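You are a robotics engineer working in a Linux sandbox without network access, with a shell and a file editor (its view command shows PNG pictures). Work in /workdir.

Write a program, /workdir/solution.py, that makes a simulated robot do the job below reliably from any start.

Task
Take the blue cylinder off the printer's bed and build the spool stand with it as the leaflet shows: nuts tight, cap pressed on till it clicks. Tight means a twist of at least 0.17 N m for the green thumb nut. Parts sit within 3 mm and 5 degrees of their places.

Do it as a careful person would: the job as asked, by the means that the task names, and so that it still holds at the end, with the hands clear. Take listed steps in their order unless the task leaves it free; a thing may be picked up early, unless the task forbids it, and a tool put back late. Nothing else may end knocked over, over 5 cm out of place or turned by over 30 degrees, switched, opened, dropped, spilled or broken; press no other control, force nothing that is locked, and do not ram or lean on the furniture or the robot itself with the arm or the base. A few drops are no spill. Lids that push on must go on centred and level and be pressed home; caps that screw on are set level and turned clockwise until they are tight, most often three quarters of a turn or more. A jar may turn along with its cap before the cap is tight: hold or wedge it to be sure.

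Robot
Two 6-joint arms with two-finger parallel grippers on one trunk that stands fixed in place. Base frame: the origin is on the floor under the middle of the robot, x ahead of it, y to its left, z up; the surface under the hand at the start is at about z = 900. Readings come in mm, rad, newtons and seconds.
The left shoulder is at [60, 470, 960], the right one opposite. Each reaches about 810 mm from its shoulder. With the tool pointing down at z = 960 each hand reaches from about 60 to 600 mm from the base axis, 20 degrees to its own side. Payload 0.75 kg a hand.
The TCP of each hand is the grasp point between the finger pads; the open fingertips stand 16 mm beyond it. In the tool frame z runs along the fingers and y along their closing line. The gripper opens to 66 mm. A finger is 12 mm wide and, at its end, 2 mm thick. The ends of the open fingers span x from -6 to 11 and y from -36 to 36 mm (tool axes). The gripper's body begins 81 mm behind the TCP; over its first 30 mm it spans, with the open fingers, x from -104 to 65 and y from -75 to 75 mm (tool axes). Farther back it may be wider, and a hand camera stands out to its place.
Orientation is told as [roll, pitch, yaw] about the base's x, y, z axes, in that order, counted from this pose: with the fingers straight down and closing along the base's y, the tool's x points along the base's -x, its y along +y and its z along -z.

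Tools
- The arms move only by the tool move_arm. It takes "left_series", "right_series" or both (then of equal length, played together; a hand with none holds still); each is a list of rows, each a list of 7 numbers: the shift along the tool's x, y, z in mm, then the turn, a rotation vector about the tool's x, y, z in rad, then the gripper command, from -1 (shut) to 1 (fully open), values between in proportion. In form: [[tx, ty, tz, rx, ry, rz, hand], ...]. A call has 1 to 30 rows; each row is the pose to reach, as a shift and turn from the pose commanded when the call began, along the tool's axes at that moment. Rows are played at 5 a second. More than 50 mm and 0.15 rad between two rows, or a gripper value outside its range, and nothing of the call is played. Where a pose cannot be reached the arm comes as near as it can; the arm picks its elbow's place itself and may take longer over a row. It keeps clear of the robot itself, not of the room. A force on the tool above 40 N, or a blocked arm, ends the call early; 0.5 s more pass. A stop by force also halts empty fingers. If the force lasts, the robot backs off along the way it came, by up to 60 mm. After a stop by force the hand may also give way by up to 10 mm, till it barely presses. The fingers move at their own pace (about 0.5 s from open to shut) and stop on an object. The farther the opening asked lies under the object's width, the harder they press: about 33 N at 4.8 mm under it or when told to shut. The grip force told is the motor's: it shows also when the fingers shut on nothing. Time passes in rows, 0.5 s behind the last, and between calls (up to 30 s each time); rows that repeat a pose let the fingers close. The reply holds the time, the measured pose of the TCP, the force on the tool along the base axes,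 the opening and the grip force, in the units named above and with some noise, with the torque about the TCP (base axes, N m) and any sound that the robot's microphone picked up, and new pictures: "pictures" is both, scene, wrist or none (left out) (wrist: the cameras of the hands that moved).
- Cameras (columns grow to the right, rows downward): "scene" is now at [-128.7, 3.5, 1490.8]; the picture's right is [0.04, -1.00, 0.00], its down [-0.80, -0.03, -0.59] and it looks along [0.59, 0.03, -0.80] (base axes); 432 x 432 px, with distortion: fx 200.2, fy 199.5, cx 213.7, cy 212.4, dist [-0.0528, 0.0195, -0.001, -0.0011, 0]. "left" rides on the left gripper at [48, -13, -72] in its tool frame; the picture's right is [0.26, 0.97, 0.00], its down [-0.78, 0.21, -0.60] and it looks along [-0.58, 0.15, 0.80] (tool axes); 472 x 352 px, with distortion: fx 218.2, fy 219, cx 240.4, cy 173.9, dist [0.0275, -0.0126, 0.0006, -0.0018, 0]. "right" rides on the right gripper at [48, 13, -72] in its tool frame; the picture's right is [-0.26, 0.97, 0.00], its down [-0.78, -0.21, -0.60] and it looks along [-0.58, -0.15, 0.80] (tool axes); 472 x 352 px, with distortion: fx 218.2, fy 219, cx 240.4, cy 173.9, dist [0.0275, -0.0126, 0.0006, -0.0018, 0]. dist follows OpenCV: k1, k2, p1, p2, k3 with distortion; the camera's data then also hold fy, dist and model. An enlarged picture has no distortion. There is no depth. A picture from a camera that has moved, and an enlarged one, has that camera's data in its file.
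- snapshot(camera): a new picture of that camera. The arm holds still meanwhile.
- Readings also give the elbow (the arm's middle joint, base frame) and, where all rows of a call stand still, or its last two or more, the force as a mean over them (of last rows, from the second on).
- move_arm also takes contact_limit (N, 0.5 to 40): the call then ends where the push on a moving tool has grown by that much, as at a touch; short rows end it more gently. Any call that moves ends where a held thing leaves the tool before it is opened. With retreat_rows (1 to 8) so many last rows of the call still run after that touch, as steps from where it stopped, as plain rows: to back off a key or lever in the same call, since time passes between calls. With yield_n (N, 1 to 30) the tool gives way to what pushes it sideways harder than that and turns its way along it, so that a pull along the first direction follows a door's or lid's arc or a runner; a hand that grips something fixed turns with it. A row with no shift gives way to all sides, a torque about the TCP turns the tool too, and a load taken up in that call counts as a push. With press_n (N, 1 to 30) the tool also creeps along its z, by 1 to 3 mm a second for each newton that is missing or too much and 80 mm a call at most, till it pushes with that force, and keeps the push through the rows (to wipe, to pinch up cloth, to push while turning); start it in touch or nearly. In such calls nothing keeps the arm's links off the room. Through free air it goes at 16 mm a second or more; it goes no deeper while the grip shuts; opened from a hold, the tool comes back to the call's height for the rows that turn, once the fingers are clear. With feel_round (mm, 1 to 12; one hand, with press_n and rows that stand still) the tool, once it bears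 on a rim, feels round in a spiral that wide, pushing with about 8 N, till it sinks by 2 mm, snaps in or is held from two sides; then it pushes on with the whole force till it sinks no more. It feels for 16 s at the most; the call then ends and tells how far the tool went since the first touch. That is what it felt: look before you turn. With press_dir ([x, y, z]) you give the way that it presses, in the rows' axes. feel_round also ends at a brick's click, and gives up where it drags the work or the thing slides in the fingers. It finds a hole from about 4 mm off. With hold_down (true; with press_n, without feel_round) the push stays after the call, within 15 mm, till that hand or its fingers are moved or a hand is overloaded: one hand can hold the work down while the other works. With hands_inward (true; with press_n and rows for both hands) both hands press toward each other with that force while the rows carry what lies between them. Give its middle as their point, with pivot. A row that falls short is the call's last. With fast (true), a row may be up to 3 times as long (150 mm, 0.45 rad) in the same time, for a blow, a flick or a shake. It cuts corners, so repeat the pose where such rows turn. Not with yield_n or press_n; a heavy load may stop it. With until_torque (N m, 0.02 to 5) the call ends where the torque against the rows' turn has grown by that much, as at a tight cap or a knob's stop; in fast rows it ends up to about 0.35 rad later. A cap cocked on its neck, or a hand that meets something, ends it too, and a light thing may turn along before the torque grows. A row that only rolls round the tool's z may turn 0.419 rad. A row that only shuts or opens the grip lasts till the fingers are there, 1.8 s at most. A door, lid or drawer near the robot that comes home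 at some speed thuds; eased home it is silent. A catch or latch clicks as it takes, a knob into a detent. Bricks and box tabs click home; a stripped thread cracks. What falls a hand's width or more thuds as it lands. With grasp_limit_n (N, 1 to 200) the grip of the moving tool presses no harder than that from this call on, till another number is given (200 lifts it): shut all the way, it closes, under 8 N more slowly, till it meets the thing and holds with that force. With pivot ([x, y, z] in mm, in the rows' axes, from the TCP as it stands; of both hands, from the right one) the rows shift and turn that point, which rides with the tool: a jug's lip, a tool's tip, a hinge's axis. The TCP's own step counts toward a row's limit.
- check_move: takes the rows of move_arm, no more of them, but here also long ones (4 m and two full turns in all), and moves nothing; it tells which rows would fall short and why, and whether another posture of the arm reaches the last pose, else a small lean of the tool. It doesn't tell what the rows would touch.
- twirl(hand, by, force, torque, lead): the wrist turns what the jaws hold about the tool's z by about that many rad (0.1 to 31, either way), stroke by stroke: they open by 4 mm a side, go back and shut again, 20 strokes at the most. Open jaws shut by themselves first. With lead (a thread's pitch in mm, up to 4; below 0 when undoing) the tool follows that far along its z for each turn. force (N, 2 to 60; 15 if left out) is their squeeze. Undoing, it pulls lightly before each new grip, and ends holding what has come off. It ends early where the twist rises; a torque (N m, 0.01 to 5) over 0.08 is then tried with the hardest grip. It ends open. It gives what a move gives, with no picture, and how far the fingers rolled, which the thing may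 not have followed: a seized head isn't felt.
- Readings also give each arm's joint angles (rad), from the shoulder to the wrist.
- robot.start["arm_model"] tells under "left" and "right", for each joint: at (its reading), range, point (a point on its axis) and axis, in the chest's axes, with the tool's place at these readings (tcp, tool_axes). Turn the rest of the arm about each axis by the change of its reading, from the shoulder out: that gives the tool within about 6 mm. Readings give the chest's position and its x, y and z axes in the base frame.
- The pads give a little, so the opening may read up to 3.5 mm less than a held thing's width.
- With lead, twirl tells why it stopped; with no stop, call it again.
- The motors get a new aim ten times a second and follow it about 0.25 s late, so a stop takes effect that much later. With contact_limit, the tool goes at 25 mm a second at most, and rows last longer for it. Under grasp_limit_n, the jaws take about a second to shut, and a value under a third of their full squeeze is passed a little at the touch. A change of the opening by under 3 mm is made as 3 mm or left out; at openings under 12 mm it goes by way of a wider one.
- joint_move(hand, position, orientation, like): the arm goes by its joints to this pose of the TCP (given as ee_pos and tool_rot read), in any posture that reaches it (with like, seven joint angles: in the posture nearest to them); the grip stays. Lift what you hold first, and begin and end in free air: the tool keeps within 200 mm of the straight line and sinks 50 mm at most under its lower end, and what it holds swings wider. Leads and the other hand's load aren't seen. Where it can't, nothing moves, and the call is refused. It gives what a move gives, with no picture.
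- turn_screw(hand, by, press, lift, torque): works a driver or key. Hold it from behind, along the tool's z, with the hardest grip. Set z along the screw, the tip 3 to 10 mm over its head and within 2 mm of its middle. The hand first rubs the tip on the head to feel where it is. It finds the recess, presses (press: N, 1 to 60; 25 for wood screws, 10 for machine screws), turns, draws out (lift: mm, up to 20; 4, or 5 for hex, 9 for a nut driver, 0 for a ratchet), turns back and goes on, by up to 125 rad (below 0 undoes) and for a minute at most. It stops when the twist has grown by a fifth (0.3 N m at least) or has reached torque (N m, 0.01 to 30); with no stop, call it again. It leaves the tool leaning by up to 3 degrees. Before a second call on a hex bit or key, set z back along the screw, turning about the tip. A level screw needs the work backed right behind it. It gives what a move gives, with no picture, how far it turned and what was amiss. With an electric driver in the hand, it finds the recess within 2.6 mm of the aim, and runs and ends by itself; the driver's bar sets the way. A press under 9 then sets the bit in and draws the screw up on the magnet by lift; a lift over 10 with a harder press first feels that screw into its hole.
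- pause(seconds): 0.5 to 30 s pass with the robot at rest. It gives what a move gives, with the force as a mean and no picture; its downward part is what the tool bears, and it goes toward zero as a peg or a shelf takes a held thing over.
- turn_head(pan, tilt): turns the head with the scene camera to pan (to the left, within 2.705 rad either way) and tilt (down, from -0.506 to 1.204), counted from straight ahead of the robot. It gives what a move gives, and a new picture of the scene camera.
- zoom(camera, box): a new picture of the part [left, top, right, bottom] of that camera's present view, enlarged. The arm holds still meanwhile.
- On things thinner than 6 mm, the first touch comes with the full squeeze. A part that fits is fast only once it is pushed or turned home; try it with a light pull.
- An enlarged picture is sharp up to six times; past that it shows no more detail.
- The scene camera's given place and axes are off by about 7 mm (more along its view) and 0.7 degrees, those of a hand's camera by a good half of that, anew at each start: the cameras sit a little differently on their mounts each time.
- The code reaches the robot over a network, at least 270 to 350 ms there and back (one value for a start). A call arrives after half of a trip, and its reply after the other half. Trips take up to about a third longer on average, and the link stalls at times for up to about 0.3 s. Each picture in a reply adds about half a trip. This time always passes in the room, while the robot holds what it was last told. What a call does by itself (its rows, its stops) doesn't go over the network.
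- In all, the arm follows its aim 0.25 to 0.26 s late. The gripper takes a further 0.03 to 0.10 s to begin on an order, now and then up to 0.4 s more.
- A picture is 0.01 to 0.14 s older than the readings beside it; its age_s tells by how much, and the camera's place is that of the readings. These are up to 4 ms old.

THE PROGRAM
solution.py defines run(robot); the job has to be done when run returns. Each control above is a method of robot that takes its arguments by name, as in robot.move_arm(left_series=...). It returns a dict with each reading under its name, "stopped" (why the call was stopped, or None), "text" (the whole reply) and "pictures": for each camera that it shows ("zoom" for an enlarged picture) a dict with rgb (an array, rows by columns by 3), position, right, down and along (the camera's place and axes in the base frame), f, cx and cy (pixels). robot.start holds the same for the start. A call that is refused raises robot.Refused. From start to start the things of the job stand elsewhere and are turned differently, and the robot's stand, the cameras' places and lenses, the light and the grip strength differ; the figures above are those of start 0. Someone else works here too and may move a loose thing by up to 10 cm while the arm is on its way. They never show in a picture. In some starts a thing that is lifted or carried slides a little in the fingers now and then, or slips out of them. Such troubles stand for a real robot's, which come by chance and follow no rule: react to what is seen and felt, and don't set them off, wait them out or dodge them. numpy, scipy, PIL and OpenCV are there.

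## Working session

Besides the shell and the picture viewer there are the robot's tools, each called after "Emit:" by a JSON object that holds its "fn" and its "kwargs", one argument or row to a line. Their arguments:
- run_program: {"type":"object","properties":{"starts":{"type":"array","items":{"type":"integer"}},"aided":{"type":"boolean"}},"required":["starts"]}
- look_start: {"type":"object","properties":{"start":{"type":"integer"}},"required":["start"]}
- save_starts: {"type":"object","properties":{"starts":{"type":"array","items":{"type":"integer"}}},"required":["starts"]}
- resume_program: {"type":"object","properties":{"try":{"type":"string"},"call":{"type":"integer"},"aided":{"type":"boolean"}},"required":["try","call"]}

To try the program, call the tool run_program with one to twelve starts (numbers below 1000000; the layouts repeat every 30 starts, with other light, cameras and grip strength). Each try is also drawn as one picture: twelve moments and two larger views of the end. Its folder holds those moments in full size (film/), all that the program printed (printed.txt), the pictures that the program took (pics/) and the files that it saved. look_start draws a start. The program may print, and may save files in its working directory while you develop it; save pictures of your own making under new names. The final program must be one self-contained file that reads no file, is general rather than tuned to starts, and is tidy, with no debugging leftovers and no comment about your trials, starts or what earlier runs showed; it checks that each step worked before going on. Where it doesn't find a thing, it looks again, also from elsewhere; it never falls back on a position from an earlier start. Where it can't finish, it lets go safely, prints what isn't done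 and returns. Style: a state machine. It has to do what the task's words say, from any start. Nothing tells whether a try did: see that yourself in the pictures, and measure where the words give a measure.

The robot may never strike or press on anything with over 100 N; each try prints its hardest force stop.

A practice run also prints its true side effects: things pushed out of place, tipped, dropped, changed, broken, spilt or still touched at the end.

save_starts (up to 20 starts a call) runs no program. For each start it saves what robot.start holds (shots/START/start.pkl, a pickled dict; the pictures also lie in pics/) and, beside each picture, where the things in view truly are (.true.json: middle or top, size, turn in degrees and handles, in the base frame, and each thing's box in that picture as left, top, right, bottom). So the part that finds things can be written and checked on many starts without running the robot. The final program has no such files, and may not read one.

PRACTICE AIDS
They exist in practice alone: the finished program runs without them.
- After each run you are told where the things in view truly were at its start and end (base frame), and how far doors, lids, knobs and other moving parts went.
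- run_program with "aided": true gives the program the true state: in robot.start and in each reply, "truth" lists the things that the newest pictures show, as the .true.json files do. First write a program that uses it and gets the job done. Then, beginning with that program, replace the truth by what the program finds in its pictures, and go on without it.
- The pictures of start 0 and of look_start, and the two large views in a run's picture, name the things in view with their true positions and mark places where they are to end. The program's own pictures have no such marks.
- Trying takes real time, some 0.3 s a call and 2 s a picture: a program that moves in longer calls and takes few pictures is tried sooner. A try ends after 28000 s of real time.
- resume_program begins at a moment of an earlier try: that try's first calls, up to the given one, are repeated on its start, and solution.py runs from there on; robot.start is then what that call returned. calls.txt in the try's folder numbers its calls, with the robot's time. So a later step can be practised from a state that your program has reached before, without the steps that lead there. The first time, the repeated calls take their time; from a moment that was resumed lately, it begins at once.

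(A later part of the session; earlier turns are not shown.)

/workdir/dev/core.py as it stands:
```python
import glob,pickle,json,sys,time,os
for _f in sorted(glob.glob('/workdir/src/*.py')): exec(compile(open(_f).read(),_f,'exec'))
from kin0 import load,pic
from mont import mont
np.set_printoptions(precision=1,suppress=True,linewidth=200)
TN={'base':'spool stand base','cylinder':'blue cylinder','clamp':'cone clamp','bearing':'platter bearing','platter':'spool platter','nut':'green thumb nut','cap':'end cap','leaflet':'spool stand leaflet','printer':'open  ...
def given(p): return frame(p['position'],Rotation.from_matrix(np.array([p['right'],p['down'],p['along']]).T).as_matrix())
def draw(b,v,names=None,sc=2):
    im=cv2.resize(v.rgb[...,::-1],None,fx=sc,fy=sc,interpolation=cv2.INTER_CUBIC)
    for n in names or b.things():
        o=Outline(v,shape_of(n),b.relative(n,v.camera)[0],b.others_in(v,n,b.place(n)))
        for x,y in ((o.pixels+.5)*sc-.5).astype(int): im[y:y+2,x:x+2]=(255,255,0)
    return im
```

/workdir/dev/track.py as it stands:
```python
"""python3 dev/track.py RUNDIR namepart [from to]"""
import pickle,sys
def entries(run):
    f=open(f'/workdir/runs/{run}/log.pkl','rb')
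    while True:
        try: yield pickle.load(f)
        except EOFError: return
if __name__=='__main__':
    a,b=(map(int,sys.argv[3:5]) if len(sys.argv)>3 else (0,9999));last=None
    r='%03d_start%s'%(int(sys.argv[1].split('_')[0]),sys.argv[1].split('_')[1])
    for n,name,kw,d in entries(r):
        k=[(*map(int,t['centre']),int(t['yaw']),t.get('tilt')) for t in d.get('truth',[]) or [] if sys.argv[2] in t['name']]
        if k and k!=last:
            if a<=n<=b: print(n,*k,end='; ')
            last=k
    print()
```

```bash
cd /workdir && cat src/70_job.py
```

```text
# ---------------------------------------------------------------- the job

@dataclass
class Step:
    """One picture of the leaflet. Heights are those of the part's underside over the bench.

    The part comes down from the top, meets the guide at the entry, slides down to where it lands,
    and is turned or pressed from there to its seat.
    """
    words: str
    kind: str
    guide: str
    top: float
    entry: float
    lands: float
    seat: float
    play: float
    x: float = 0.0
    part: str = None
    loose_gap: float = None
    placed: bool = False
    done: bool = False

    @property
    def rise(self):
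        return self.top + ARRIVAL - self.lands


SHAFT_TOP, HOVER, ARRIVAL = PLATE_TOP + CYLINDER_HEIGHT, 5.0, 14.0
NUT_SEAT, NUT_ROOM, THREAD_LEAD = PLATE_TOP + POST_HEIGHT, WIDTH["nut"] + 13, 1 / (2 * np.pi)
TIGHT_TWIST, SLIP_TWIST_PER_NEWTON, CAP_TRAVEL = 0.17, 0.011, 1.3
IN_HAND = np.array([0.6, 0.6, 0.6, 0.015, 0.015, 0.015])
SLID = np.array([5, 5, 5, 0.12, 0.12, 0.12])
LANDED = np.array([1.5, 1.5, 3, 0.02, 0.02, 0.02])
HOLDS = [(x, y, PLATE_TOP) for x in (-76, -45, 45, 76) for y in (-42, 42)]
CALIBRATION_LOOKS = ((0, 0.45, 250), (-0.9, 0.6, 170), (0, 0.2, 130), (0.9, 0.6, 170), (0, 0.65, 110))
SWINGS = (0.22, -0.22, 0.45, -0.45, 0.72, -0.72, 1.05, -1.05)
TRIES_PER_STEP = 12


class Job:
    """The state machine: each state is a method that returns the next one."""

    def __init__(self, robot):
        self.rig = Rig(robot)
        self.belief, self.arms, self.scout = self.rig.belief, self.rig.arms, Scout(self.rig)
        self.steps = [
            Step("cylinder in the ring", "cylinder", "base", 72, RING_TOP, PLATE_TOP, PLATE_TOP, 1.0),
            Step("clamp on the studs", "clamp", "base", 138, STUD_TOP, PLATE_TOP, PLATE_TOP, 0.6),
            Step("first nut tight", "nut", "base", 76, STUD_TOP, 52, NUT_SEAT, 0.6, -STUD_X),
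            Step("second nut tight", "nut", "base", 76, STUD_TOP, 52, NUT_SEAT, 0.6, STUD_X),
            Step("bearing on the shaft", "bearing", "cylinder", SHAFT_TOP + HOVER, SHAFT_TOP, 64, 64, 1.0),
            Step("platter on the shaft", "platter", "cylinder", SHAFT_TOP + HOVER, SHAFT_TOP, 76, 76, 0.8),
            Step("cap pressed on", "cap", "cylinder", SHAFT_TOP + HOVER, SHAFT_TOP, 137.5, 135.5, 0.8)]
        self.step, self.arm, self.plan, self.heading = self.steps[0], self.arms["right"], None, 0
        self.uncalibrated = list(self.arms.values())
        self.source, self.setbacks = np.eye(4), 0

    def run(self):
        state = self.survey
        while state:
            try:
                state = state()
            except Setback as setback:
                print(f"{self.step.words}: {setback}")
                self.setbacks += 1
                state = self.recover
            if state and self.setbacks >= TRIES_PER_STEP:
                state = self.finish

    # ---- states

    def survey(self):
        for arm in self.arms.values():
            arm.swing_to_rest()
        self.rig.face_table()
        self.scout.glance(["leaflet", "printer", "base", "platter", "clamp", "bearing", "cap", "nut a", "nut b",
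                           "cylinder"])
        return self.choose

    def choose(self):
        """Picks the next step of the leaflet, with the part, arm and grip for it."""
        if self.step.done:
            if self.step is self.steps[-1]:
                return self.finish
            self.step, self.setbacks = next(step for step in self.steps if not step.done), 0
        step, self.rig.whim = self.step, max(self.setbacks - 1, 0)
        if self.missing():
            return self.search
        if self.uncalibrated:
            return self.calibrate
        if self.arm.held:
            return self.bring
        if step.placed:
            return self.check
        self.plan = min(self.transfer(part, self.belief.pose(part)) for part in self.parts())
        if self.plan.cost == np.inf:
            self.plan = min(self.relay(part) for part in self.parts())
        if self.plan.cost == np.inf:
            self.belief.forget(self.parts()[0])
            raise Setback("no arm can get at the part")
        self.use(self.plan.side)
        return self.take

    def search(self):
        name = self.missing()
        if self.scout.find(name):
            return self.choose
        print(f"The {kind_of(name)} is nowhere to be seen.")
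        return self.finish

    def calibrate(self):
        """Looks at the base from several sides, which tells the errors of an arm's joints and camera."""
        arm = self.use(self.uncalibrated[0].side)
        for look in CALIBRATION_LOOKS:
            if self.scout.approach(arm, self.belief.place("base"), *look) \
                    and not self.belief.see(self.rig.views([arm.camera], ["base"]), "base"):
                arm.rest()
                self.see_stand(self.rig.views([SCENE], ["base"]))
        self.uncalibrated.pop(0)
        return self.choose

    def take(self):
        """Goes at the part with two looks on the way, grips it and lifts it."""
        arm, plan, belief, part = self.arm, self.plan, self.belief, self.plan.part
        planned = plan.tool(belief.pose(part))
        arm.grip = jaw_room(part)
        arm.move(arm.solve(way_in(planned)))
        for distance in (22, 0):
            belief.loosen(part, NUDGED)
            seen = belief.see(self.rig.views([arm.camera], [part], 16), part, 3 * NUDGED) \
                or self.scout.find_nearby(part, [arm.camera, SCENE])
            if not seen or (apart(planned, grasp := plan.tool(belief.pose(part))) > (14, 0.2)).any():
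                raise Setback("the part is no longer where it was")
            arm.glide(backed(grasp, distance), push=None if distance else 0)
        arm.settle(grasp, 1.5, 2.5, 2)
        arm.open_to(0)
        self.step.part = arm.held = part
        self.source, self.rig.clicked, self.step.loose_gap = belief.pose(part), False, None
        belief.loosen(part, NUDGED)
        belief.attach(part, arm.side)
        if not self.holds():
            raise Setback("the fingers did not close on the part")
        for pose in way_out(arm.pose):
            arm.glide(pose)
        belief.loosen(part, 2 * IN_HAND)
        self.see_load(self.rig.views([arm.camera], [part]))
        return self.bring

    def bring(self):
        """Carries the part to the top of its guide."""
        arm, step = self.arm, self.step
        room = Room(self.rig, arm.side, ignore=[arm.held])
        ends = [arm.holding(pose) for pose in headings(arm.side, arm.held, self.seat(step.lands))]
        if self.off_axis() < 25 and self.height() < step.top:
            arm.glide(raised(arm.pose, step.top - self.height()))
        _, self.heading = room.best([(end, raised(end, step.rise)) for end in ends], arm.opening + 8)
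        if self.heading is None:
            return self.set_aside
        arm.move(arm.solve(self.carrying(step.top + ARRIVAL)))
        return self.fit

    def fit(self):
        """Lines the part up with its guide, lowers it and lets it go."""
        arm, step = self.arm, self.step
        if step.top > step.entry + HOVER:
            self.line_up(step.top, 2.0)
            arm.glide(self.carrying(step.entry + HOVER + 2))
        self.line_up(step.entry + HOVER, step.play)
        if self.lower() > max(step.entry - 3, step.lands + 6):
            raise Setback("the part does not go onto its guide")
        self.let_go()
        step.placed = True
        return self.check

    def check(self):
        """Measures whether the part has come to lie where it should."""
        step, belief, part = self.step, self.belief, self.step.part
        if self.arm.resting:
            self.scout.approach(self.arm, self.seat(step.lands)[:3, 3], 0, 0.5, 130)
        views = self.rig.views([SCENE, self.arm.camera], self.stand() + [part])
        if part == "clamp":
            belief.put("cylinder", "base", frame(UP * PLATE_TOP), (0.7, 0.7, 0.2, 0.003, 0.003, 0.003))
        self.see_stand(views)
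        left_at = belief.relative(part, "base")[0]
        for guess in (inverse(belief.pose("base")) @ self.seat(step.lands), left_at):
            belief.put(part, "base", guess, LANDED)
            if belief.see(views, part, 2 * LANDED):
                break
        else:
            step.placed = False
            belief.forget(part)
            raise Setback("the part is not on the stand")
        if self.off_axis() > 3.5 or self.height() > step.lands + 3 or tilt_of(belief.pose(part)) > 0.06:
            step.placed = False
            belief.attach(part, None)
            raise Setback("the part has not gone down to its place")
        if step.lands > step.seat:
            return self.steady if step.kind == "nut" else self.press
        belief.pin(part, step.guide, self.seat(step.seat), (2 * step.play, 2 * step.play, 0.2, 0.003, 0.003))
        step.done = True
        return self.choose

    def steady(self):
        """Brings one hand to the nut, while the other holds the base down so that it cannot turn along."""
        self.plan = plan_stroke(self.rig, self.step.part, self.seat(NUT_SEAT + 2))
        if self.plan.cost == np.inf:
            raise Setback("no arm has room to turn the nut")
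        arm, helper = self.arms[self.plan.side], self.arms[OTHER[self.plan.side]]
        postures = [arm.solve(self.at_nut(turn)) for turn in np.linspace(0, self.plan.sweep, 7)]
        hold = plan_press(self.rig, helper.side, "base", HOLDS, postures=postures)
        if hold.cost < np.inf:
            touch = hold.tool(self.belief.pose("base"))
            helper.grip = 0
            helper.move(helper.solve(raised(touch, 35)))
            helper.glide(raised(touch, 4))
            helper.glide(touch, pace=4, push=12)
        else:
            helper.rest()
        self.arm, arm.grip = arm, NUT_ROOM
        arm.move(arm.solve(backed(self.at_nut(self.plan.sweep / 2), 40)))
        self.see_nut()
        arm.glide(self.at_nut(self.plan.sweep / 2))
        self.stroke_back()
        return self.spin

    def spin(self):
        """Runs the nut down its stud in long strokes until it is just short of its seat."""
        gap, advance = self.see_nut()[0], self.plan.sweep * THREAD_LEAD
        while (strokes := int(min(gap - 0.5, 1.9) / advance)) > 0:
            for _ in range(strokes):
                self.stroke(0, self.plan.sweep, 0)
                self.stroke_back()
            expected, gap = gap - strokes * advance, self.see_nut()[0]
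            if gap > expected + 1.2:
                raise Setback("the nut does not run down its stud")
            gap = (gap + expected) / 2
        return self.tighten

    def tighten(self):
        """Turns on in short strokes until the nut sinks no more and its ribs stand still under the slipping pads.

        A stroke moves a free nut on by some ribs and a half, and the next one meets the ribs as they were left.
        The twist is read against a stroke with open jaws. Where the joints' friction hides it, or the ribs
        still creep, further slipping strokes have to prove it.
        """
        sweep = RIB * (np.clip(self.plan.sweep // RIB, 2, 4) - 0.5)
        twists, ribs, gaps, stalls = [], [], [], 0
        for jaws, start in zip([NUT_ROOM] + [0] * 24, itertools.cycle((0, RIB / 2))):
            self.stroke(start, sweep, jaws)
            twists.append(self.twist())
            slip_twist = SLIP_TWIST_PER_NEWTON * self.arm.reading("gripper_force")
            self.stroke_back(RIB / 2 - start)
            for series, value in zip((gaps, ribs), self.see_nut()):
                series.append(value)
            sinking = len(gaps) < 6 or -np.polyfit(range(6), gaps[-6:], 1)[0] > 0.45 * sweep * THREAD_LEAD
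            stalls = 0 if sinking else stalls + 1
            still = len(list(itertools.takewhile(lambda turn: abs(wrapped(turn, RIB)) < RIB / 6, np.diff(ribs[::-1]))))
            twist = max((max(twists[-5:]) - twists[0]) * (still > 2), slip_twist * (still > 3 or stalls > 4))
            if stalls and twist > TIGHT_TWIST and np.mean(gaps[-3:]) < 1.3:
                break
        else:
            raise Setback("the nut does not get tight")
        self.step.done = True
        self.stroke_back(self.plan.sweep / 2)
        for arm in self.arms.values():
            if not arm.resting:
                arm.back_off()
        self.scout.clear_view()
        return self.choose

    def press(self):
        """Presses on the cap with the shut fingertips; where it cocks instead of clicking, nearer to its high side."""
        step, belief = self.step, self.belief
        self.plan = min(plan_press(self.rig, side, step.part, [UP * CAP_HEIGHT], [step.part, "cylinder", OTHER[side]])
                        for side in SIDES)
        if self.plan.cost == np.inf:
            raise Setback("no arm can get at the cap")
        arm = self.use(self.plan.side)
        arm.grip = FULL_OPENING
        arm.move(arm.solve(raised(self.plan.tool(belief.pose(step.part)), 35)))
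        gap = self.see_cap()
        if step.loose_gap is None:
            step.loose_gap = CAP_TRAVEL if self.rig.clicked else gap
        touch = self.plan.tool(belief.pose(step.part))
        for _ in range(4):
            arm.glide(raised(touch, 7), jaws=0)
            arm.settle(raised(touch, 6), 1.0)
            self.bear_down(touch)
            if self.rig.clicked:
                break
            arm.glide(raised(touch, 7))
            touch = frame(np.clip(-30 * belief.pose(step.part)[:3, 2], (-3, -3, 0), (3, 3, 0))) @ touch
        arm.glide(raised(touch, 35))
        arm.open_to(FULL_OPENING)
        return self.inspect

    def inspect(self):
        """Measures whether the cap sits home; one that has clicked without going down is taken off again."""
        step, gap = self.step, self.see_cap()
        if not self.rig.clicked:
            raise Setback("the cap has not clicked")
        if step.loose_gap - gap < 0.4 * CAP_TRAVEL or tilt_of(self.belief.pose(step.part)) > 0.07:
            step.placed = False
            self.belief.attach(step.part, None)
            raise Setback("the cap does not sit home")
        step.done = True
        return self.choose

    def set_aside(self):
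        """Puts the part down on the bench, if it can be done so that an arm can take it from there to the stand."""
        arm, part = self.arm, self.arm.held
        neatly = ([arm.holding(pose) for pose in headings(arm.side, part, layover)]
                  for layover in self.layovers(part, self.source))
        anyhow = ([arm.grounded(tool_pose(spot, heading_to(arm.side, spot), lean)) for lean in LOW_LEANS]
                  for spot in self.scout.bare_spots(40))
        for ends in itertools.chain(neatly, anyhow):
            cost, best = Room(self.rig, arm.side, [part]).best([(end, raised(end, 35)) for end in ends], jaw_room(part))
            if cost < AWKWARD:
                break
        else:
            raise Setback("there is no place to set the part down")
        arm.move(arm.solve(raised(ends[best], 35)))
        self.see_load(self.rig.views([arm.camera], [part]))
        arm.glide(raised(arm.grounded(ends[best]), -1.5), pace=6, push=0)
        self.let_go()
        self.belief.forget(part)
        self.setbacks += 1
        return self.choose

    def recover(self):
        """After a setback: goes on with a part that is still in the hand or grips it anew, or else clears the hand."""
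        arm = self.arm
        if SCENE not in self.belief.local:
            return self.survey
        if arm.held and self.holds():
            return self.choose if self.setbacks % 3 else self.set_aside
        if arm.held:
            self.step.placed = self.off_axis() < 25
            self.belief.attach(arm.held, None)
            if not self.step.placed:
                self.belief.forget(arm.held)
            arm.held = None
        for arm in (arm, self.arms[OTHER[arm.side]]):
            if not arm.resting:
                arm.open_to(max(arm.opening + 10, arm.grip))
                arm.back_off()
        self.scout.clear_view()
        return self.choose

    def finish(self):
        """Puts down what is still held, takes the hands away and tells what is not done."""
        for action in [self.set_aside] * bool(self.arm.held) + [arm.rest for arm in self.arms.values()]:
            try:
                action()
            except Setback as setback:
                print(f"Clearing up: {setback}")
        undone = [step.words for step in self.steps if not step.done]
        print("Not done: " + ", ".join(undone) if undone else "The spool stand is built.")

    # ---- parts and places

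    def stand(self):
        return ["base"] + [name for name in self.belief.things() if self.belief.parent[name] == "base"]

    def wanted(self):
        """The names of the parts that would do for this step."""
        names = ("nut a", "nut b") if self.step.kind == "nut" else (self.step.kind,)
        return [self.step.part] if self.step.part else [name for name in names if name not in self.stand()]

    def parts(self):
        return [name for name in self.wanted() if name in self.belief.things()]

    def missing(self):
        needed = ["base"] + ["printer"] * (self.step.kind == "cylinder") + self.wanted()[:1] * (not self.parts())
        return next((name for name in needed if name not in self.belief.things()), None)

    def seat(self, height):
        """The upright pose at this height on the axis of the step's guide."""
        guide = self.belief.pose(self.step.guide)
        place = carry(guide, (self.step.x, 0, TABLE_Z + height - guide[2, 3]))
        return frame(place) @ turned(z=bearing_of(guide[:, 0]))

    def height(self):
        return self.belief.place(self.step.part)[2] - TABLE_Z

    def off_axis(self):
        return length(self.belief.place(self.step.part) - self.seat(self.height())[:3, 3])

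    def transfer(self, part, source):
        return plan_transfer(self.rig, part, source, self.seat(self.step.lands), self.step.rise)

    def relay(self, part):
        """A plan for taking a part that cannot go straight to its seat to a layover on the bench."""
        source = self.belief.pose(part)
        if plan_transfer(self.rig, part, source, source, 35).cost == np.inf:
            return Plan()
        plans = (plan_transfer(self.rig, part, source, layover, 35) for layover in self.layovers(part, source))
        return min(itertools.islice((plan for plan in plans if plan.cost < np.inf), 3), default=Plan())

    def layovers(self, part, source):
        """Poses on the bench, at a part's source or on bare spots, from which an arm can take it to its seat."""
        shape, others = shape_of(part), [name for name in self.belief.things() if name != part]
        spots = [(*carry(source, shape.middle)[:2], TABLE_Z)]
        spots += self.scout.bare_spots(length(shape.skin[:, :2]).max() + 20)
        for tilt, spot in itertools.product((0, ON_SIDE) if ON_SIDE in shape.tilts else (0,), spots):
            for turn in np.arange(8 if tilt else 1 if shape.round else 4) * np.pi / 4:
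                pose = frame(spot) @ turned(z=bearing_of(source[:, 0]) + turn) @ shape.lying(tilt)
                if all(self.belief.distance(name, carry(pose, shape.skin)).min() > 5 for name in others) \
                        and self.transfer(part, pose).cost < np.inf:
                    yield pose

    def see_stand(self, views):
        """Measures the stand anew, and finds it again if it has been pushed."""
        self.belief.loosen("base", NUDGED / 4)
        if not any([self.belief.see(views, name) for name in self.stand()]) \
                and not self.belief.see(views, "base", 3 * NUDGED) and not self.scout.find_nearby("base", [SCENE]):
            raise Setback("the stand is out of sight")

    def see_load(self, views):
        """Whether the views show the part in the hand, which may have slid or swung round between the pads."""
        belief, part = self.belief, self.arm.held
        held = belief.local[part]
        belief.loosen(part, IN_HAND)
        if belief.see(views, part, SLID):
            return True
        for swing in SWINGS + (0,):
            belief.put(part, self.arm.side, frame(5 * UP) @ turned(y=swing) @ frame(-5 * UP) @ held, SLID)
            if belief.see(views, part):
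                return True
        return False

    def see_part_and_stand(self):
        views = self.rig.views([self.arm.camera, SCENE], self.stand() + [self.arm.held])
        if not self.see_load(views):
            raise Setback("the part in the hand cannot be made out")
        self.see_stand(views)

    def see_cap(self):
        """Measures how far the cap stands over its seat."""
        self.belief.loosen("cap", (1.5, 1.5, 2, 0.06, 0.06, 0))
        self.belief.loosen("base", NUDGED / 2)
        views = self.rig.views([self.arm.camera], self.stand())
        if not {name: self.belief.see(views, name) for name in self.stand()}["cap"]:
            raise Setback("the cap cannot be made out")
        return self.height() - self.step.seat

    # ---- handling

    def use(self, side):
        """Makes this arm the working one, with the other out of its way."""
        for arm in self.arms.values():
            if arm.side != side:
                arm.rest()
        self.arm = self.arms[side]
        return self.arm

    def holds(self):
        return -4.5 < self.arm.opening - WIDTH[kind_of(self.arm.held)] < 2

    def carrying(self, height):
        """The pose of the tool that holds the part upright on the axis of its seat."""
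        return self.arm.holding(headings(self.arm.side, self.arm.held, self.seat(height))[self.heading])

    def line_up(self, height, play):
        arm = self.arm
        for _ in range(3):
            self.see_part_and_stand()
            shift, turn = apart(arm.pose, self.carrying(self.height()))
            if shift > 25 or turn > 0.2:
                raise Setback("the part and the stand are far out of line")
            arm.settle(self.carrying(height), play)
            if shift < 3 + play and turn < 0.04:
                break

    def lower(self):
        """Lowers the part in stages, circling under a light push where it catches; gives the height it gets to."""
        arm, step = self.arm, self.step
        first, last = step.entry - 7, step.lands + (2 if step.kind == "cap" else -2)
        stages = [step.entry + HOVER, *np.linspace(first, last, 1 + int(np.ceil((first - last) / 12)))]
        for above, below in zip(stages, stages[1:]):
            goal, through = self.carrying(below), max(below + 4, step.lands + 2.5)
            arm.glide(goal, self.carrying(above), pace=5, push=0)
            for radius in (0.8, 1.6, 2.6):
                if self.height() > through:
                    ring = [frame(shift) @ goal for shift in circle(radius, 0, 10)]
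                    arm.follow([arm.solve(pose) for pose in ring + ring[:1] + [goal]], push=0)
            if self.height() > through:
                arm.glide(self.carrying(self.height()), push=0)
                break
        return self.height()

    def let_go(self):
        arm = self.arm
        self.belief.attach(arm.held, None)
        arm.held = None
        arm.open_to(arm.opening + 13)
        arm.back_off()

    def bear_down(self, touch):
        """Pushes straight down on the cap, harder and harder, until it cocks or has clicked and is pressed home."""
        arm, goal = self.arm, touch
        for force in (2, 7, 11, 15, 19, 22):
            arm.glide(goal, pace=4, push=force)
            if self.rig.clicked and force >= 15 or arm.reading("ft_force")[2] > 28:
                return
            self.see_cap()
            if tilt_of(self.belief.pose("cap")) > 0.1:
                return
            drift = (arm.pose - touch)[:2, 3]
            goal = frame((*(goal[:2, 3] - 0.6 * drift), arm.pose[2, 3] - 1), touch[:3, :3])

    def at_nut(self, turn):
        return self.plan.tool(self.belief.pose(self.step.part), turn)

    def stroke(self, start, sweep, jaws):
        """Sets the jaws and swings the hand clockwise about the nut's axis."""
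        arm = self.arm
        arm.settle(self.at_nut(start), 2.2, 2.5, 2)
        turns = start + np.linspace(0, sweep, 2 + int(sweep / 0.135))[1:]
        arm.follow([arm.solve(self.at_nut(turn)) for turn in turns], push=0 if jaws else 1.5, jaws=jaws)
        if arm.opening < WIDTH["nut"] - 5:
            raise Setback("the fingers have lost the nut")

    def stroke_back(self, to=0.0):
        arm, middle = self.arm, self.plan.sweep / 2
        now = middle + wrapped(bearing_of(self.at_nut(middle)[:, 1]) - bearing_of(arm.pose[:, 1]))
        turns = np.linspace(now, to, 2 + int(abs(now - to) / 0.24))[1:]
        arm.follow([arm.solve(self.at_nut(turn)) for turn in turns], jaws=NUT_ROOM, fast=True)

    def twist(self):
        """The torque on the hand about the nut's axis in N m, with the friction of the joints in it."""
        arm = self.arm
        lever = (arm.pose[:3, 3] - self.belief.place(self.step.part)) / 1000
        return (arm.reading("wrist_torque") + np.cross(lever, arm.reading("ft_force")))[2]

    def see_nut(self):
        """Measures how far the nut still stands over its seat, and how its ribs are turned on the base."""
        belief, nut = self.belief, self.step.part
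        belief.loosen("base", NUDGED / 2)
        belief.loosen(nut, (0.1, 0.1, 1, 0.005, 0.005, 0))
        views = list(filter(None, [self.rig.view(self.arm.camera, carry(belief.pose(nut), circle(45, -20, 8)))]))
        belief.see(views, "base")
        belief.see(views, "clamp")
        if not belief.see(views, nut, LANDED):
            raise Setback("the nut cannot be made out")
        pose = frame(belief.place(nut), belief.pose("base")[:3, :3])
        return self.height() - self.step.seat, rib_angle(views[0], inverse(belief.pose(self.arm.camera)) @ pose)


def run(robot):
    Job(robot).run()
```

```bash
cd /workdir && cat src/50_arm.py src/60_plan.py
```

```text
# ---------------------------------------------------------------- driving the robot

JOINT_SIGNS = {"left": np.array([-1, 1, 1, -1, 1, -1]), "right": np.ones(6)}
STIFFNESS = 1000 * np.array([43.0, 265.0, 227.0, 10.4, 37.0, 10.4])
ROWS_PER_CALL = 30
SCENE = "scene camera"
REST = {"left": np.array([-2.0, -0.12, 1.6, 0, 1.66, 0]), "right": np.array([-0.75, -0.25, 1.65, 0, 1.74, 0])}


def motor_lead(q, way):
    """How far each motor must be aimed past its angle against weight and friction, going this way."""
    hand = np.sin(q[1] + q[2] + q[4])
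    arm = np.sin(q[1] + ELBOW_CRANK) + 0.65 * np.sin(q[1] + q[2]) + 0.15 * hand
    sag = np.array([0, -2.5 - 17.5 * arm, -6.5, 9 * np.sin(q[3]) * np.sin(q[4]), -2.7 * hand, 0])
    return (sag + way * np.array([3, 5.5 + 11 * arm, 8, 2.5, 3.4, 3.2])) / 1000


class Arm:
    """Drives one arm along true joint angles, aiming each motor ahead by what sag and friction take."""

    def __init__(self, rig, side):
        self.rig, self.belief, self.side, self.camera = rig, rig.belief, side, side + " camera"
        self.sag_trim, self.friction_trim = np.zeros(6), np.zeros(6)
        self.command, self.adrift = self.read_pose(), False
        self.grip = FULL_OPENING
        self.held = None

    def reading(self, name):
        return np.array(self.rig.reply[f"{self.side}_{name}"], float)

    def read_pose(self):
        return frame(self.reading("ee_pos"), Rotation.from_euler("xyz", self.reading("tool_rot")).as_matrix()) \
            @ turned(y=np.pi)

    def read_joints(self):
        """The joint readings, sharpened by the finer reading of the tool's place."""
        q = np.delete(self.reading("joint angles"), 2) * JOINT_SIGNS[self.side]
        tool = tool_at(self.side, q)
        weights = np.array([10, 10, 10, 2000, 2000, 2000])
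        slopes = weights[:, None] * adjoint(inverse(tool)) @ joint_twists(self.side, q)
        misses = weights * to_twist(inverse(tool) @ self.read_pose())
        return q + np.linalg.solve(slopes.T @ slopes + 2000 ** 2 * np.eye(6), slopes.T @ misses)

    @property
    def joints(self):
        return self.belief.joints(self.side)

    @property
    def pose(self):
        return self.belief.pose(self.side)

    @property
    def opening(self):
        return float(self.reading("opening"))

    def holding(self, pose):
        """The pose of the tool that has its part at this pose, spun so that the jaws close across it."""
        hold = inverse(self.belief.local[self.held])
        spin = np.pi / 2 - bearing_of(hold[:, 1])
        return pose @ turned(z=spin if shape_of(self.held).round else spin - wrapped(spin, np.pi)) @ hold

    def grounded(self, pose):
        """The pose of the tool, lowered or raised until its part or a finger touches the bench."""
        balls = FINGER_BALLS[:, :3] + (0, self.opening / 2, 4)
        part = carry(self.belief.local[self.held], shape_of(self.held).rims)
        return raised(pose, TABLE_Z - carry(pose, np.vstack([part, balls, balls * (1, -1, 1)]))[:, 2].min())

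    def solve(self, pose):
        q = joints_for(self.side, pose @ inverse(self.belief.local[self.side]))
        if q is None:
            raise Setback(f"a pose is out of the {self.side} arm's reach")
        return q

    def aim(self, q, way):
        return q - self.belief.zero[self.side] + motor_lead(q, way) + self.sag_trim + way * self.friction_trim

    def conclude(self, reply, command):
        """Notes what the motors now aim at; after a stop that has to be guessed from where the arm is."""
        why = reply["stopped"] or ("out of reach" in reply["text"] and "a row was out of reach")
        self.command = tool_at(self.side, self.aim(self.joints, 0)) if why else command
        if why:
            for arm in self.rig.arms.values():
                arm.adrift = True
            raise Setback(f"the {self.side} arm: {why}")

    def play(self, poses, **options):
        """Sends commanded poses as rows."""
        for first in range(0, len(poses), ROWS_PER_CALL):
            batch = poses[first:first + ROWS_PER_CALL]
            rows = [[*map(float, to_twist(inverse(self.command) @ pose)), 2 * self.grip / FULL_OPENING - 1]
                    for pose in batch]
            self.conclude(self.rig.call("move_arm", **{self.side + "_series": rows}, **options), batch[-1])

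    def open_to(self, opening):
        self.grip = min(opening, FULL_OPENING)
        self.play([self.command] * 2)

    def follow(self, path, pace=30.0, push=None, jaws=None, **options):
        """Sets the jaws, then goes through joint angles at a pace in mm a row.

        In touch with something it pushes down with so many newtons; in free air it learns from what it misses.
        """
        here, poses = self.joints, [self.command] * (1 if jaws is None else 2)
        self.grip = self.grip if jaws is None else min(jaws, FULL_OPENING)
        for q in path:
            way = np.clip((q - here) / 0.0008, -1, 1)
            here = np.where(abs(way) == 1, q, here)
            load = -(push or 0) * np.r_[UP, np.cross(tool_at(self.side, q)[:3, 3], UP)]
            give = load @ joint_twists(self.side, q) / STIFFNESS
            start, end = poses[-1], tool_at(self.side, self.aim(q, way) + give)
            shift, turn = apart(start, end)
            count = int(max(shift / pace, turn / (0.3 if options.get("fast") else 0.148))) + 1
            poses += [blend(start, end, (k + 1) / count) for k in range(count)]
        self.play(poses[1:] + poses[-1:] * (push is None), **options)
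        if push is None and path[-1][2] > 0.9 and not self.adrift:
            short = 0.15 * np.clip(path[-1] - self.joints, -0.005, 0.005) * (abs(way) == 1)
            self.sag_trim = np.clip(self.sag_trim + short, -0.009, 0.009)
            self.friction_trim = np.clip(self.friction_trim + way * short, -0.006, 0.006)

    def glide(self, goal, start=None, pace=15.0, **options):
        """Moves the tool along a straight line."""
        start = self.pose if start is None else start
        count = int(apart(start, goal)[0] / (0.9 * pace)) + 1
        self.follow([self.solve(blend(start, goal, (k + 1) / count)) for k in range(count)], pace, **options)

    def settle(self, goal, across, upright=2.5, tries=4):
        """Corrects the tool's pose until it is that near to the goal."""
        for _ in range(tries):
            miss = self.pose[:3, 3] - goal[:3, 3]
            if length(miss[:2]) < across and abs(miss[2]) < upright and apart(goal, self.pose)[1] < across / 40:
                break
            self.glide(goal)

    def swing_to_rest(self):
        """Lets the robot go there by its joints, after which the motors' aim is known exactly."""
        aim = self.aim(REST[self.side], 0)
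        pose = tool_at(self.side, aim)
        angles = Rotation.from_matrix((pose @ turned(y=np.pi))[:3, :3]).as_euler("xyz")
        like = np.insert(aim * JOINT_SIGNS[self.side], 2, 0)
        self.conclude(self.rig.call("joint_move", hand=self.side, position=pose[:3, 3].tolist(),
                                    orientation=angles.tolist(), like=like.tolist()), pose)
        self.adrift, self.sag_trim = False, np.zeros(6)

    def path(self, corners):
        """Joint angles from here through these corners; the forearm is rolled level where the wrist is straight."""
        steps = (0.07, 0.07, 0.11, 0.12, 0.12, 0.12)
        path = np.vstack([np.linspace(a, b, 2 + int((abs(b - a) / steps).max()))[1:]
                          for a, b in zip([self.joints] + corners, corners)])
        reads = path[:-1] - self.belief.zero[self.side]
        roll = reads[:, 3] * np.clip((0.4 - abs(reads[:, 4])) / 0.25, 0, 1)
        path[:-1] += np.outer(roll, (0, 0, 0, -1, 0, 1))
        return path

    def move(self, goal):
        """Takes the arm to these joint angles by a way that is clear of all known things."""
        self.follow(Room(self.rig, self.side, load=self.held).route(goal), pace=48)

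    @property
    def resting(self):
        return abs(self.joints - REST[self.side]).max() < 0.2

    def rest(self):
        if self.adrift or not self.resting:
            self.move(REST[self.side])
            self.swing_to_rest()

    def back_off(self):
        poses = (backed(self.pose, distance) for distance in (50, 35, 20))
        self.glide(next((pose for pose in poses if joints_for(self.side, backed(pose, 5)) is not None), self.pose))


class Rig:
    """The robot with its arms and cameras, and the belief that they feed."""

    def __init__(self, robot):
        self.robot, self.reply, self.belief = robot, robot.start, Belief()
        self.arms = {side: Arm(self, side) for side in SIDES}
        self.lenses = {name: View(name, picture) for name, picture in robot.start["pictures"].items()}
        self.clicked, self.whim = False, 0.0
        self.note(robot.start)

    def note(self, reply):
        self.reply = reply
        self.clicked |= bool(re.search("heard:.*(snap|click)", reply.get("text", "")))
        for side, arm in self.arms.items():
            self.belief.arm_moved(side, arm.read_joints())
        return reply

    def call(self, control, **arguments):
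        try:
            return self.note(getattr(self.robot, control)(**arguments))
        except self.robot.Refused as refusal:
            raise Setback(f"{control} was refused: {refusal}") from refusal

    def face_table(self):
        picture = self.call("turn_head", pan=0.0, tilt=0.7)["pictures"]["scene"]
        axes = Rotation.from_matrix(np.transpose([picture[axis] for axis in ("right", "down", "along")]))
        self.belief.put(SCENE, None, frame(picture["position"], axes.as_matrix()), (5, 5, 8, 0.01, 0.01, 0.01))

    def view(self, camera, points, margin=12.0):
        """An enlarged picture of these points, or None if the camera does not face them."""
        lens, to_camera = self.lenses[kind_of(camera)], inverse(self.belief.pose(camera))
        points = carry(to_camera, points)
        if not lens.sees(points).any():
            return None
        pixels = np.vstack([lens.pixels(points + (k, k, 0)) for k in (-margin, margin)]).clip(0, lens.size)
        half = lens.size * np.clip((np.ptp(pixels, axis=0) / lens.size).max(), 1 / 6, 1) / 2
        middle = np.clip((pixels.min(0) + pixels.max(0)) / 2, half, lens.size - half)
        box = [int(round(edge)) for edge in (*(middle - half), *(middle + half))]
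        picture = self.robot.zoom(camera=kind_of(camera), box=box)["pictures"]["zoom"]
        balls, wedges = [], []
        for arm in self.arms.values():
            hand = to_camera @ arm.pose
            for faces in finger_faces(arm.opening):
                normals = faces[:, :3] @ hand[:3, :3].T
                wedges.append(np.c_[normals, faces[:, 3] + normals @ hand[:3, 3]])
            if arm.camera != camera:
                balls.append(body_balls(arm.side, arm.joints, arm.opening)[2 * len(FINGER_BALLS):])
        balls = np.vstack(balls)
        return View(camera, picture, np.c_[carry(to_camera, balls[:, :3]), balls[:, 3] + 5], wedges)

    def views(self, cameras, names, margin=12.0):
        points = np.vstack([carry(self.belief.pose(name), shape_of(name).skin) for name in names])
        return list(filter(None, (self.view(camera, points, margin) for camera in cameras)))


# ---------------------------------------------------------------- planning

LIFT, PULL_IN = np.array([0, -1, 0, 0, 1, 0]), np.array([0, -0.65, 1, 0, -0.35, 0])
SWERVES = sorted(np.arange(-12, 13) * 0.15, key=abs)
LOW_LEANS = (0.4, 0.55, 0.7, 0.8, 0.88)
FINGER_COUNT = 2 * len(FINGER_BALLS)
TIPPED, AWKWARD = 0.2, 25.0
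CHANCE = np.random.default_rng(0)


def pinch(height, lean, depth=9.0, x=0.0, skew=0.0):
    """The tool's pose in a part's frame, with the pads touching it so deep beyond the tool's centre."""
    return tool_pose((x, 0, height), skew, lean) @ frame(-UP * depth)


GRIPS = {
    "cylinder": [pinch(height, lean, 3) for height in (70, 80, 92, 106) for lean in (1.1, 1.3, 1.5, 1.6, 1.7)],
    "clamp": [pinch(23, lean, 6, -STUD_X, skew) for lean in (0.65, 0.78, 0.9, 1.0) for skew in (-0.2, 0, 0.2)],
    "nut": [pinch(13, lean) for lean in LOW_LEANS],
    "bearing": [pinch(13, lean) for lean in LOW_LEANS],
    "platter": [pinch(38, lean, 4) for lean in (0.2, 0.4, 0.55, 0.7, 0.85, 1.0, 1.15)],
    "cap": [pinch(14.5, lean, 7) for lean in (0.2, 0.4, 0.55, 0.7, 0.8, 0.9)],
}
ALL_ROUND = [sign * lean for lean in (1.0, 1.15, ON_SIDE, 2.0, 2.45) for sign in (-1, 1)]
RIGHTING_GRIPS = {
    "clamp": [pinch(26, lean, 8, -STUD_X, skew) for lean in (-0.3, 0, 0.25, 0.45, 0.6) for skew in (-0.2, 0, 0.2)],
    "nut": [pinch(9 + 4.5 * np.cos(lean), lean) for lean in ALL_ROUND],
    "cap": [pinch(10.5 + 2 * np.cos(lean), lean, 7) for lean in ALL_ROUND],
}
WIDTH = {"cylinder": 30.0, "clamp": 18.4, "nut": 24.6, "bearing": 54.6, "platter": 50.0, "cap": 42.2}


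def backed(pose, distance):
    return pose @ frame(-UP * distance)


class Room:
    """What one arm has to keep clear of: the things, and the other arm as it stands or in some postures."""

    def __init__(self, rig, side, ignore=(), load=None, postures=()):
        belief, other = rig.belief, rig.arms[OTHER[side]]
        self.arm, self.side, self.whim = rig.arms[side], side, rig.whim
        self.things = [(inverse(belief.pose(name)), shape_of(name)) for name in belief.things()
                       if name not in ignore and name != load]
        self.load = carry(belief.local[load], shape_of(load).skin) if load else np.zeros((0, 3))
        postures = postures or [REST[other.side] if other.side in ignore else other.joints]
        self.other = np.vstack([body_balls(other.side, q, FULL_OPENING) for q in postures])

    def gap(self, q, opening):
        """The least distance of the arm and its load from things.

        The fingers may come near to the table; a load that nears the bench's edge counts as a little too near.
        """
        balls = body_balls(self.side, q, opening)
        heights = balls[:, 2] - balls[:, 3] - TABLE_Z
        gap = min(40, 2 * heights[FINGER_COUNT:].min(), 10 * heights[:FINGER_COUNT].min(),
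                  (cdist(balls[:, :3], self.other[:, :3]) - balls[:, 3:] - self.other[:, 3]).min() - 25)
        if len(self.load):
            load = carry(tool_at(self.side, q), self.load)
            gap = min(gap, 19 + (load[:, 0].mean() - BENCH_EDGE) / 12)
            balls = np.vstack([balls, np.pad(load, ((0, 0), (0, 1)))])
        for to_thing, shape in self.things:
            local = carry(to_thing, balls[:, :3])
            near = length(local) < length(shape.skin).max() + balls[:, 3] + gap
            if near.any():
                gap = min(gap, *((solid.distance(local[near]) - balls[near, 3]).min() for solid in shape.bulk))
        return gap

    def cost(self, pose, opening):
        """How awkward a pose of the tool is: near to things, to full stretch or to a straight wrist."""
        q = joints_for(self.side, pose)
        if q is None or (q < JOINT_LOW).any() or (q > JOINT_HIGH).any() or abs(q[4]) < min(0.1 + abs(q[3]), 0.25):
            return np.inf
        gap = self.gap(q, opening)
        if gap < -6:
            return np.inf
        return (max(20 - gap, 0) / 7) ** 2 + (max(1 - q[2], 0) / 0.2) ** 2 + q[3] ** 2 + 0.1 * q[5] ** 2 \
            + 3 * max(0.35 - abs(q[4]), 0)

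    def best(self, choices, opening):
        """Of several lists of poses, the cost and the index of the least awkward, give or take a whim."""
        least, best = np.inf, None
        for index, poses in enumerate(choices):
            total = self.whim * CHANCE.random()
            for pose in poses:
                total += self.cost(pose, opening)
                if total >= least:
                    break
            else:
                if len({joints_for(self.side, pose)[4] > 0 for pose in poses}) == 1:
                    least, best = total, index
        return least, best

    def route(self, end):
        """A path to these joint angles that is lifted, pulled in and bent aside as far as things demand."""
        start, opening = self.arm.joints, max(self.arm.grip, self.arm.opening)
        wanted = min(25, self.gap(start, opening), self.gap(end, opening)) - 1
        least, best = 22, None
        for scatter in np.linspace(0, 0.5, 6):
            for route in self.detours(start, end, scatter):
                path, lack = self.arm.path(route), 0
                way = np.minimum(*(length((path - q) * (450, 450, 300, 150, 150, 80)) for q in (start, end)))
                if all((lack := max(lack, min(25, wanted + 0.15 * gone) - self.gap(q, opening))) < least
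                       for q, gone in zip(path, way)):
                    least, best = lack, path
                if least <= 30 * scatter:
                    return best
        if best is None:
            raise Setback(f"the {self.side} arm finds no clear way")
        return best

    def detours(self, start, end, scatter):
        """Lists of corners by which the joints might go to an end, the shortest first."""
        near = length(tool_at(self.side, start)[:3, 3] - tool_at(self.side, end)[:3, 3]) < 120
        routes, aside = [[end]] if near else [], np.eye(6)[0] * np.sign(end[0] - start[0])
        for height, pull, first, last in itertools.product((1000, 1060, 1120, 1190), (0, 0.5, 1.2), *[(0, 0.25)] * 2):
            corners = [start + first * aside, end - last * aside] + scatter * CHANCE.uniform(-1, 1, (2, 6))
            routes.append([self.lifted(q.clip(JOINT_LOW, JOINT_HIGH), height, pull) for q in corners] + [end])
        return sorted(routes, key=lambda route: length(np.diff([start] + route, axis=0)).sum())

    def vantage(self, place, swerve, lean, distance):
        """A pose from which the hand's camera faces a place, drawn back as far as the reach demands, or None."""
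        heading = heading_to(self.side, place)
        pose = backed(tool_pose(place, heading + swerve, lean), distance)
        poses = (frame(-back * turned(z=heading)[:3, 0]) @ pose for back in range(0, 200, 20))
        return next((pose for pose in poses if self.cost(pose, FULL_OPENING) < 2.5), None)

    def lifted(self, q, height, pull):
        q = q + PULL_IN * np.clip(2.0 - q[2], 0, pull)
        while tool_at(self.side, q)[2, 3] < height and q[1] > -0.9:
            q = np.minimum(q + 0.03 * LIFT, JOINT_HIGH)
        return q


def headings(side, name, pose):
    """The ways in which a part may be taken to be turned about its own axis, for an arm to grip it."""
    place, tipped = frame(pose[:3, 3]), tilt_of(pose) > TIPPED
    if kind_of(name) == "clamp":
        return [(pose if tipped else place @ turned(z=bearing_of(pose[:, 0]))) @ turned(z=turn) for turn in (0, np.pi)]
    if tipped:
        level = bearing_of(-pose[2]) if tilt_of(pose) < np.pi - 2 * TIPPED else 0
        return [pose @ turned(z=level + turn) for turn in np.linspace(0, 2 * np.pi, len(SWERVES))]
    return [place @ turned(z=heading_to(side, pose[:, 3]) + swerve) for swerve in SWERVES]


def grips(part, pose):
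    return GRIPS[kind_of(part)] + (RIGHTING_GRIPS.get(kind_of(part), []) if tilt_of(pose) > TIPPED else [])


def jaw_room(part):
    return min(WIDTH[kind_of(part)] + 20, FULL_OPENING)


def way_in(grasp):
    return backed(grasp, 125 if in_printer(grasp) else 65)


def way_out(grasp):
    if not in_printer(grasp):
        return [raised(grasp, 35)]
    return [raised(grasp, 11), frame(15 * UP - 170 * grasp[:3, 2] * (1, 1, 0)) @ grasp]


def in_printer(grasp):
    return grasp[0, 3] > 600 and grasp[2, 3] > TABLE_Z + BED_HEIGHT


@dataclass(order=True)
class Plan:
    """How an arm goes at a part: with which grip, and from which of the part's headings."""
    cost: float = np.inf
    side: str = field(default=None, compare=False)
    part: str = field(default=None, compare=False)
    grip: np.ndarray = field(default=None, compare=False)
    heading: int = field(default=0, compare=False)
    sweep: float = field(default=0.0, compare=False)
    spot: tuple = field(default=(0, 0, 0), compare=False)

    def tool(self, pose, turn=0.0):
        """The tool's pose with the part at this pose and turned on clockwise by so much."""
        return headings(self.side, self.part, pose @ frame(self.spot))[self.heading] @ turned(z=-turn) @ self.grip


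def plan_transfer(rig, part, source, target, rise):
    """The best arm and grip for taking a part from one pose and lowering it from a rise onto another."""
    plans = [Plan()]
    for side in SIDES:
        room = Room(rig, side, ignore=[part, OTHER[side]])
        for grip in grips(part, source):
            grasps = [pose @ grip for pose in headings(side, part, source)]
            take, heading = room.best([(grasp, way_in(grasp), way_out(grasp)[-1]) for grasp in grasps], jaw_room(part))
            if take < min(plans).cost:
                ends = [pose @ grip for pose in headings(side, part, target)]
                put, _ = room.best([(end, raised(end, rise)) for end in ends], WIDTH[kind_of(part)] + 8)
                plans.append(Plan(take + put, side, part, grip, heading))
    return min(plans)


def plan_stroke(rig, nut, pose):
    """The best arm and grip for turning a nut at this pose, with the sweep that it has room for."""
    plans, order = [Plan()], np.argsort(SWERVES)
    for side, lean in itertools.product(SIDES, LOW_LEANS + (0.97, 1.06, 1.15)):
        room, poses, grip = Room(rig, side, [nut, OTHER[side]]), headings(side, nut, pose), pinch(14.5, lean, x=2)
        costs = [room.cost(poses[k] @ grip, WIDTH["nut"] + 10) for k in order]
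        for low, high in itertools.combinations(range(len(order)), 2):
            sweep = SWERVES[order[high]] - SWERVES[order[low]]
            plans.append(Plan(max(costs[low:high + 1]) + 8 / sweep, side, nut, grip, order[high], sweep))
    return min(plans)


def plan_press(rig, side, part, spots, ignore=(), postures=()):
    """The best way for an arm to press on one of these spots of a part with the edge of its shut fingertips."""
    plans, room = [Plan()], Room(rig, side, ignore, postures=postures)
    for spot, lean in itertools.product(spots, (0.25,) + LOW_LEANS):
        grip = tool_pose((0, 0, 0), 0, lean) @ frame((-9.5, 0, -FINGERTIP))
        poses = [pose @ grip for pose in headings(side, part, rig.belief.pose(part) @ frame(spot))]
        cost, heading = room.best([(raised(pose, 9), raised(pose, 35)) for pose in poses[:13]], 0)
        plans.append(Plan(cost + 2 * lean, side, part, grip, heading, spot=spot))
    return min(plans)
```

```bash
cd /workdir && python3 dev/track.py 25_72 cylinder | head -60; python3 dev/track.py 25_72 clamp | head -40; cd dev && python3 rep.py 25_72 64:clamp
```

```text
0 (693, -290, 1061, 89, 0); 37 (693, -289, 1062, 89, 0); 38 (693, -288, 1071, 89, 1); 39 (531, -336, 1075, 89, 1); 41 (422, -22, 1057, 124, 1); 42 (422, -22, 1058, 124, 1); 44 (420, -20, 1039, 125, 1); 45 (421, -21, 994, 124, 0); 48 (420, -20, 993, 124, 0); 49 (420, -21, 982, 124, 1); 50 (421, -21, 982, 124, 0); 71 (422, -13, 985, 124, 6); 74 (422, -13, 985, 125, 6); 76 (423, -13, 985, 125, 6); 78 (423, -12, 985, 125, 6); 79 (424, -6, 987, 126, 12); 81 (422, -20, 982, 125, 0); 88 (422, -11, 986, 126, 8); 91 (422, -9, 986, 126, 9); 92 (423, -9, 986, 126, 9); 94 (423, -10, 986, 126, 8); 95 (423, -9, 986, 126, 9); 97 (423, -10, 986, 126, 9); 98 (423, -9, 986, 126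, 9); 99 (423, -10, 986, 126, 9); 102 (422, -20, 982, 126, 0); 142 (442, -174, 923, -151, 97); 162 (415, -176, 923, -170, 97); 744 (378, -237, 923, 42, 97); 745 (366, -245, 923, 39, 97); 
0 (469, -285, 925, 10, 0); 59 (470, -285, 925, 10, 0); 60 (469, -284, 960, 11, 0); 62 (422, -22, 1082, 1, 1); 65 (422, -20, 1077, 1, 1); 67 (422, -19, 1077, 1, 1); 68 (425, -8, 1062, 11, 2); 71 (423, -9, 993, 10, 1); 73 (423, -9, 992, 10, 1); 74 (423, -9, 993, 10, 2); 75 (424, -9, 994, 10, 2); 76 (425, -9, 992, 10, 3); 77 (424, -9, 991, 10, 3); 78 (424, -8, 991, 11, 3); 79 (422, -3, 980, 15, 5); 80 (423, -3, 980, 16, 5); 81 (423, -3, 1057, 16, 5); 82 (423, -4, 1069, 15, 5); 85 (423, -5, 1062, 13, 4); 88 (424, -6, 997, 13, 5); 89 (424, -6, 996, 13, 5); 91 (424, -4, 994, 14, 4); 92 (425, -4, 995, 14, 5); 94 (425, -6, 994, 13, 5); 95 (426, -4, 994, 14, 6); 96 (426, -4, 994, 14, 5); 97 (425, -4, 994, 14, 5); 99 (425, -5, 993, 14, 5); 102 (302, -213, 1108, 85, 9); 103 (459, -275, 960, 69, 5); 104 (460, -275, 960, 69, 5); 105 (459, -274, 930, 69, 5); 106 (456, -277, 925, 69, 0); 120 (455, -277, 960, 69, 0); 121 (456, -277, 960, 69, 0); 122 (438, -53, 1077, -2, 1); 123 (422, -22, 1077, 0, 1); 126 (423, -19, 1065, 2, 3); 129 (423, -19, 996, 2, 4); 132 (423, -18, 1063, 3, 4); 133 (423, -19, 1078, 2, 3); 136 (424, -19, 1064, 2, 3); 137 (423, -20, 997, 1, 3); 139 (423, -20, 996, 1, 3); 142 (397, -216, 1079, 72, 6); 143 (455, -277, 962, 70, 4); 144 (455, -277, 961, 70, 4); 145 (457, -276, 929, 70, 4); 146 (455, -280, 925, 70, 0); 159 (455, -279, 925, 71, 0); 160 (456, -279, 959, 71, 0); 162 (440, -53, 1077, -3, 1); 163 (423, -24, 1076, -2, 1); 164 (423, -23, 1076, -2, 1); 166 (423, -23, 1060, -2, 0); 167 (423, -24, 993, -2, 0); 170 (422, -22, 987, -2, 1); 171 (422, -23, 987, -2, 1); 172 (422, -23,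 986, -2, 2); 173 (420, -23, 981, -3, 7); 174 (419, -23, 980, -3, 7); 175 (419, -24, 980, -3, 8); 176 (419, -24, 979, -3, 8); 178 (419, -23, 979, -3, 8); 179 (419, -23, 979, -2, 8); 194 (419, -23, 980, -2, 8); 195 (420, -29, 1009, -8, 6); 197 (419, -29, 1058, -8, 6); 198 (424, -28, 1073, -7, 1); 201 (425, -27, 1058, -7, 1); 202 (424, -28, 993, -7, 1); 203 (424, -28, 991, -7, 1); 205 (425, -28, 991, -7, 1); 206 (423, -32, 975, -11, 6); 207 (422, -32, 965, -10, 7); 208 (422, -32, 962, -10, 6); 209 (422, -33, 961, -11, 6); 210 (422, -32, 962, -11, 6); 211 (422, -33, 962, -10, 6); 212 (422, -33, 962, -11, 6); 213 (422, -34, 963, -12, 5); 227 (422, -34, 963, -11, 4); 228 (422, -34, 998, -11, 4); 230 (422, -34, 1060, -11, 5); 231 (423, -21, 1076, 0, 1); 232 (423, -21, 1077, 0, 1); 234 (423, -19, 1064, 1, 1); 235 (423, -20, 996, 0, 1); 237 (423, -20, 995, 0, 1); 238 (424, -21, 992, 1, 1); 239 (423, -21, 988, 1, 1); 240 (423, -21, 984, 1, 1); 241 (422, -21, 971, 1, 1); 242 (422, -21, 960, 1, 1); 243 (422, -21, 950, 1, 1); 244 (422, -21, 940, 1, 1); 245 (422, -21, 939, 1, 0); 297 (422, -20, 939, 1, 0); 298 (422, -21, 939, 1, 0); 307 (423, -21, 939, 1, 0); 366 (423, -20, 939, 1, 0); 428 (423, -19, 939, 1, 0); 453 (424, -19, 939, 1, 0); 461 (424, -19, 939, 2, 0); 479 (424, -18, 939, 2, 0); 503 (425, -18, 939, 2, 0); 518 (425, -17, 939, 2, 0); 640 (425, -18, 939, 2, 0); 
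64 clamp False 0.0 0.0 0.0 [ 422.3  -20.  1055.8]
```

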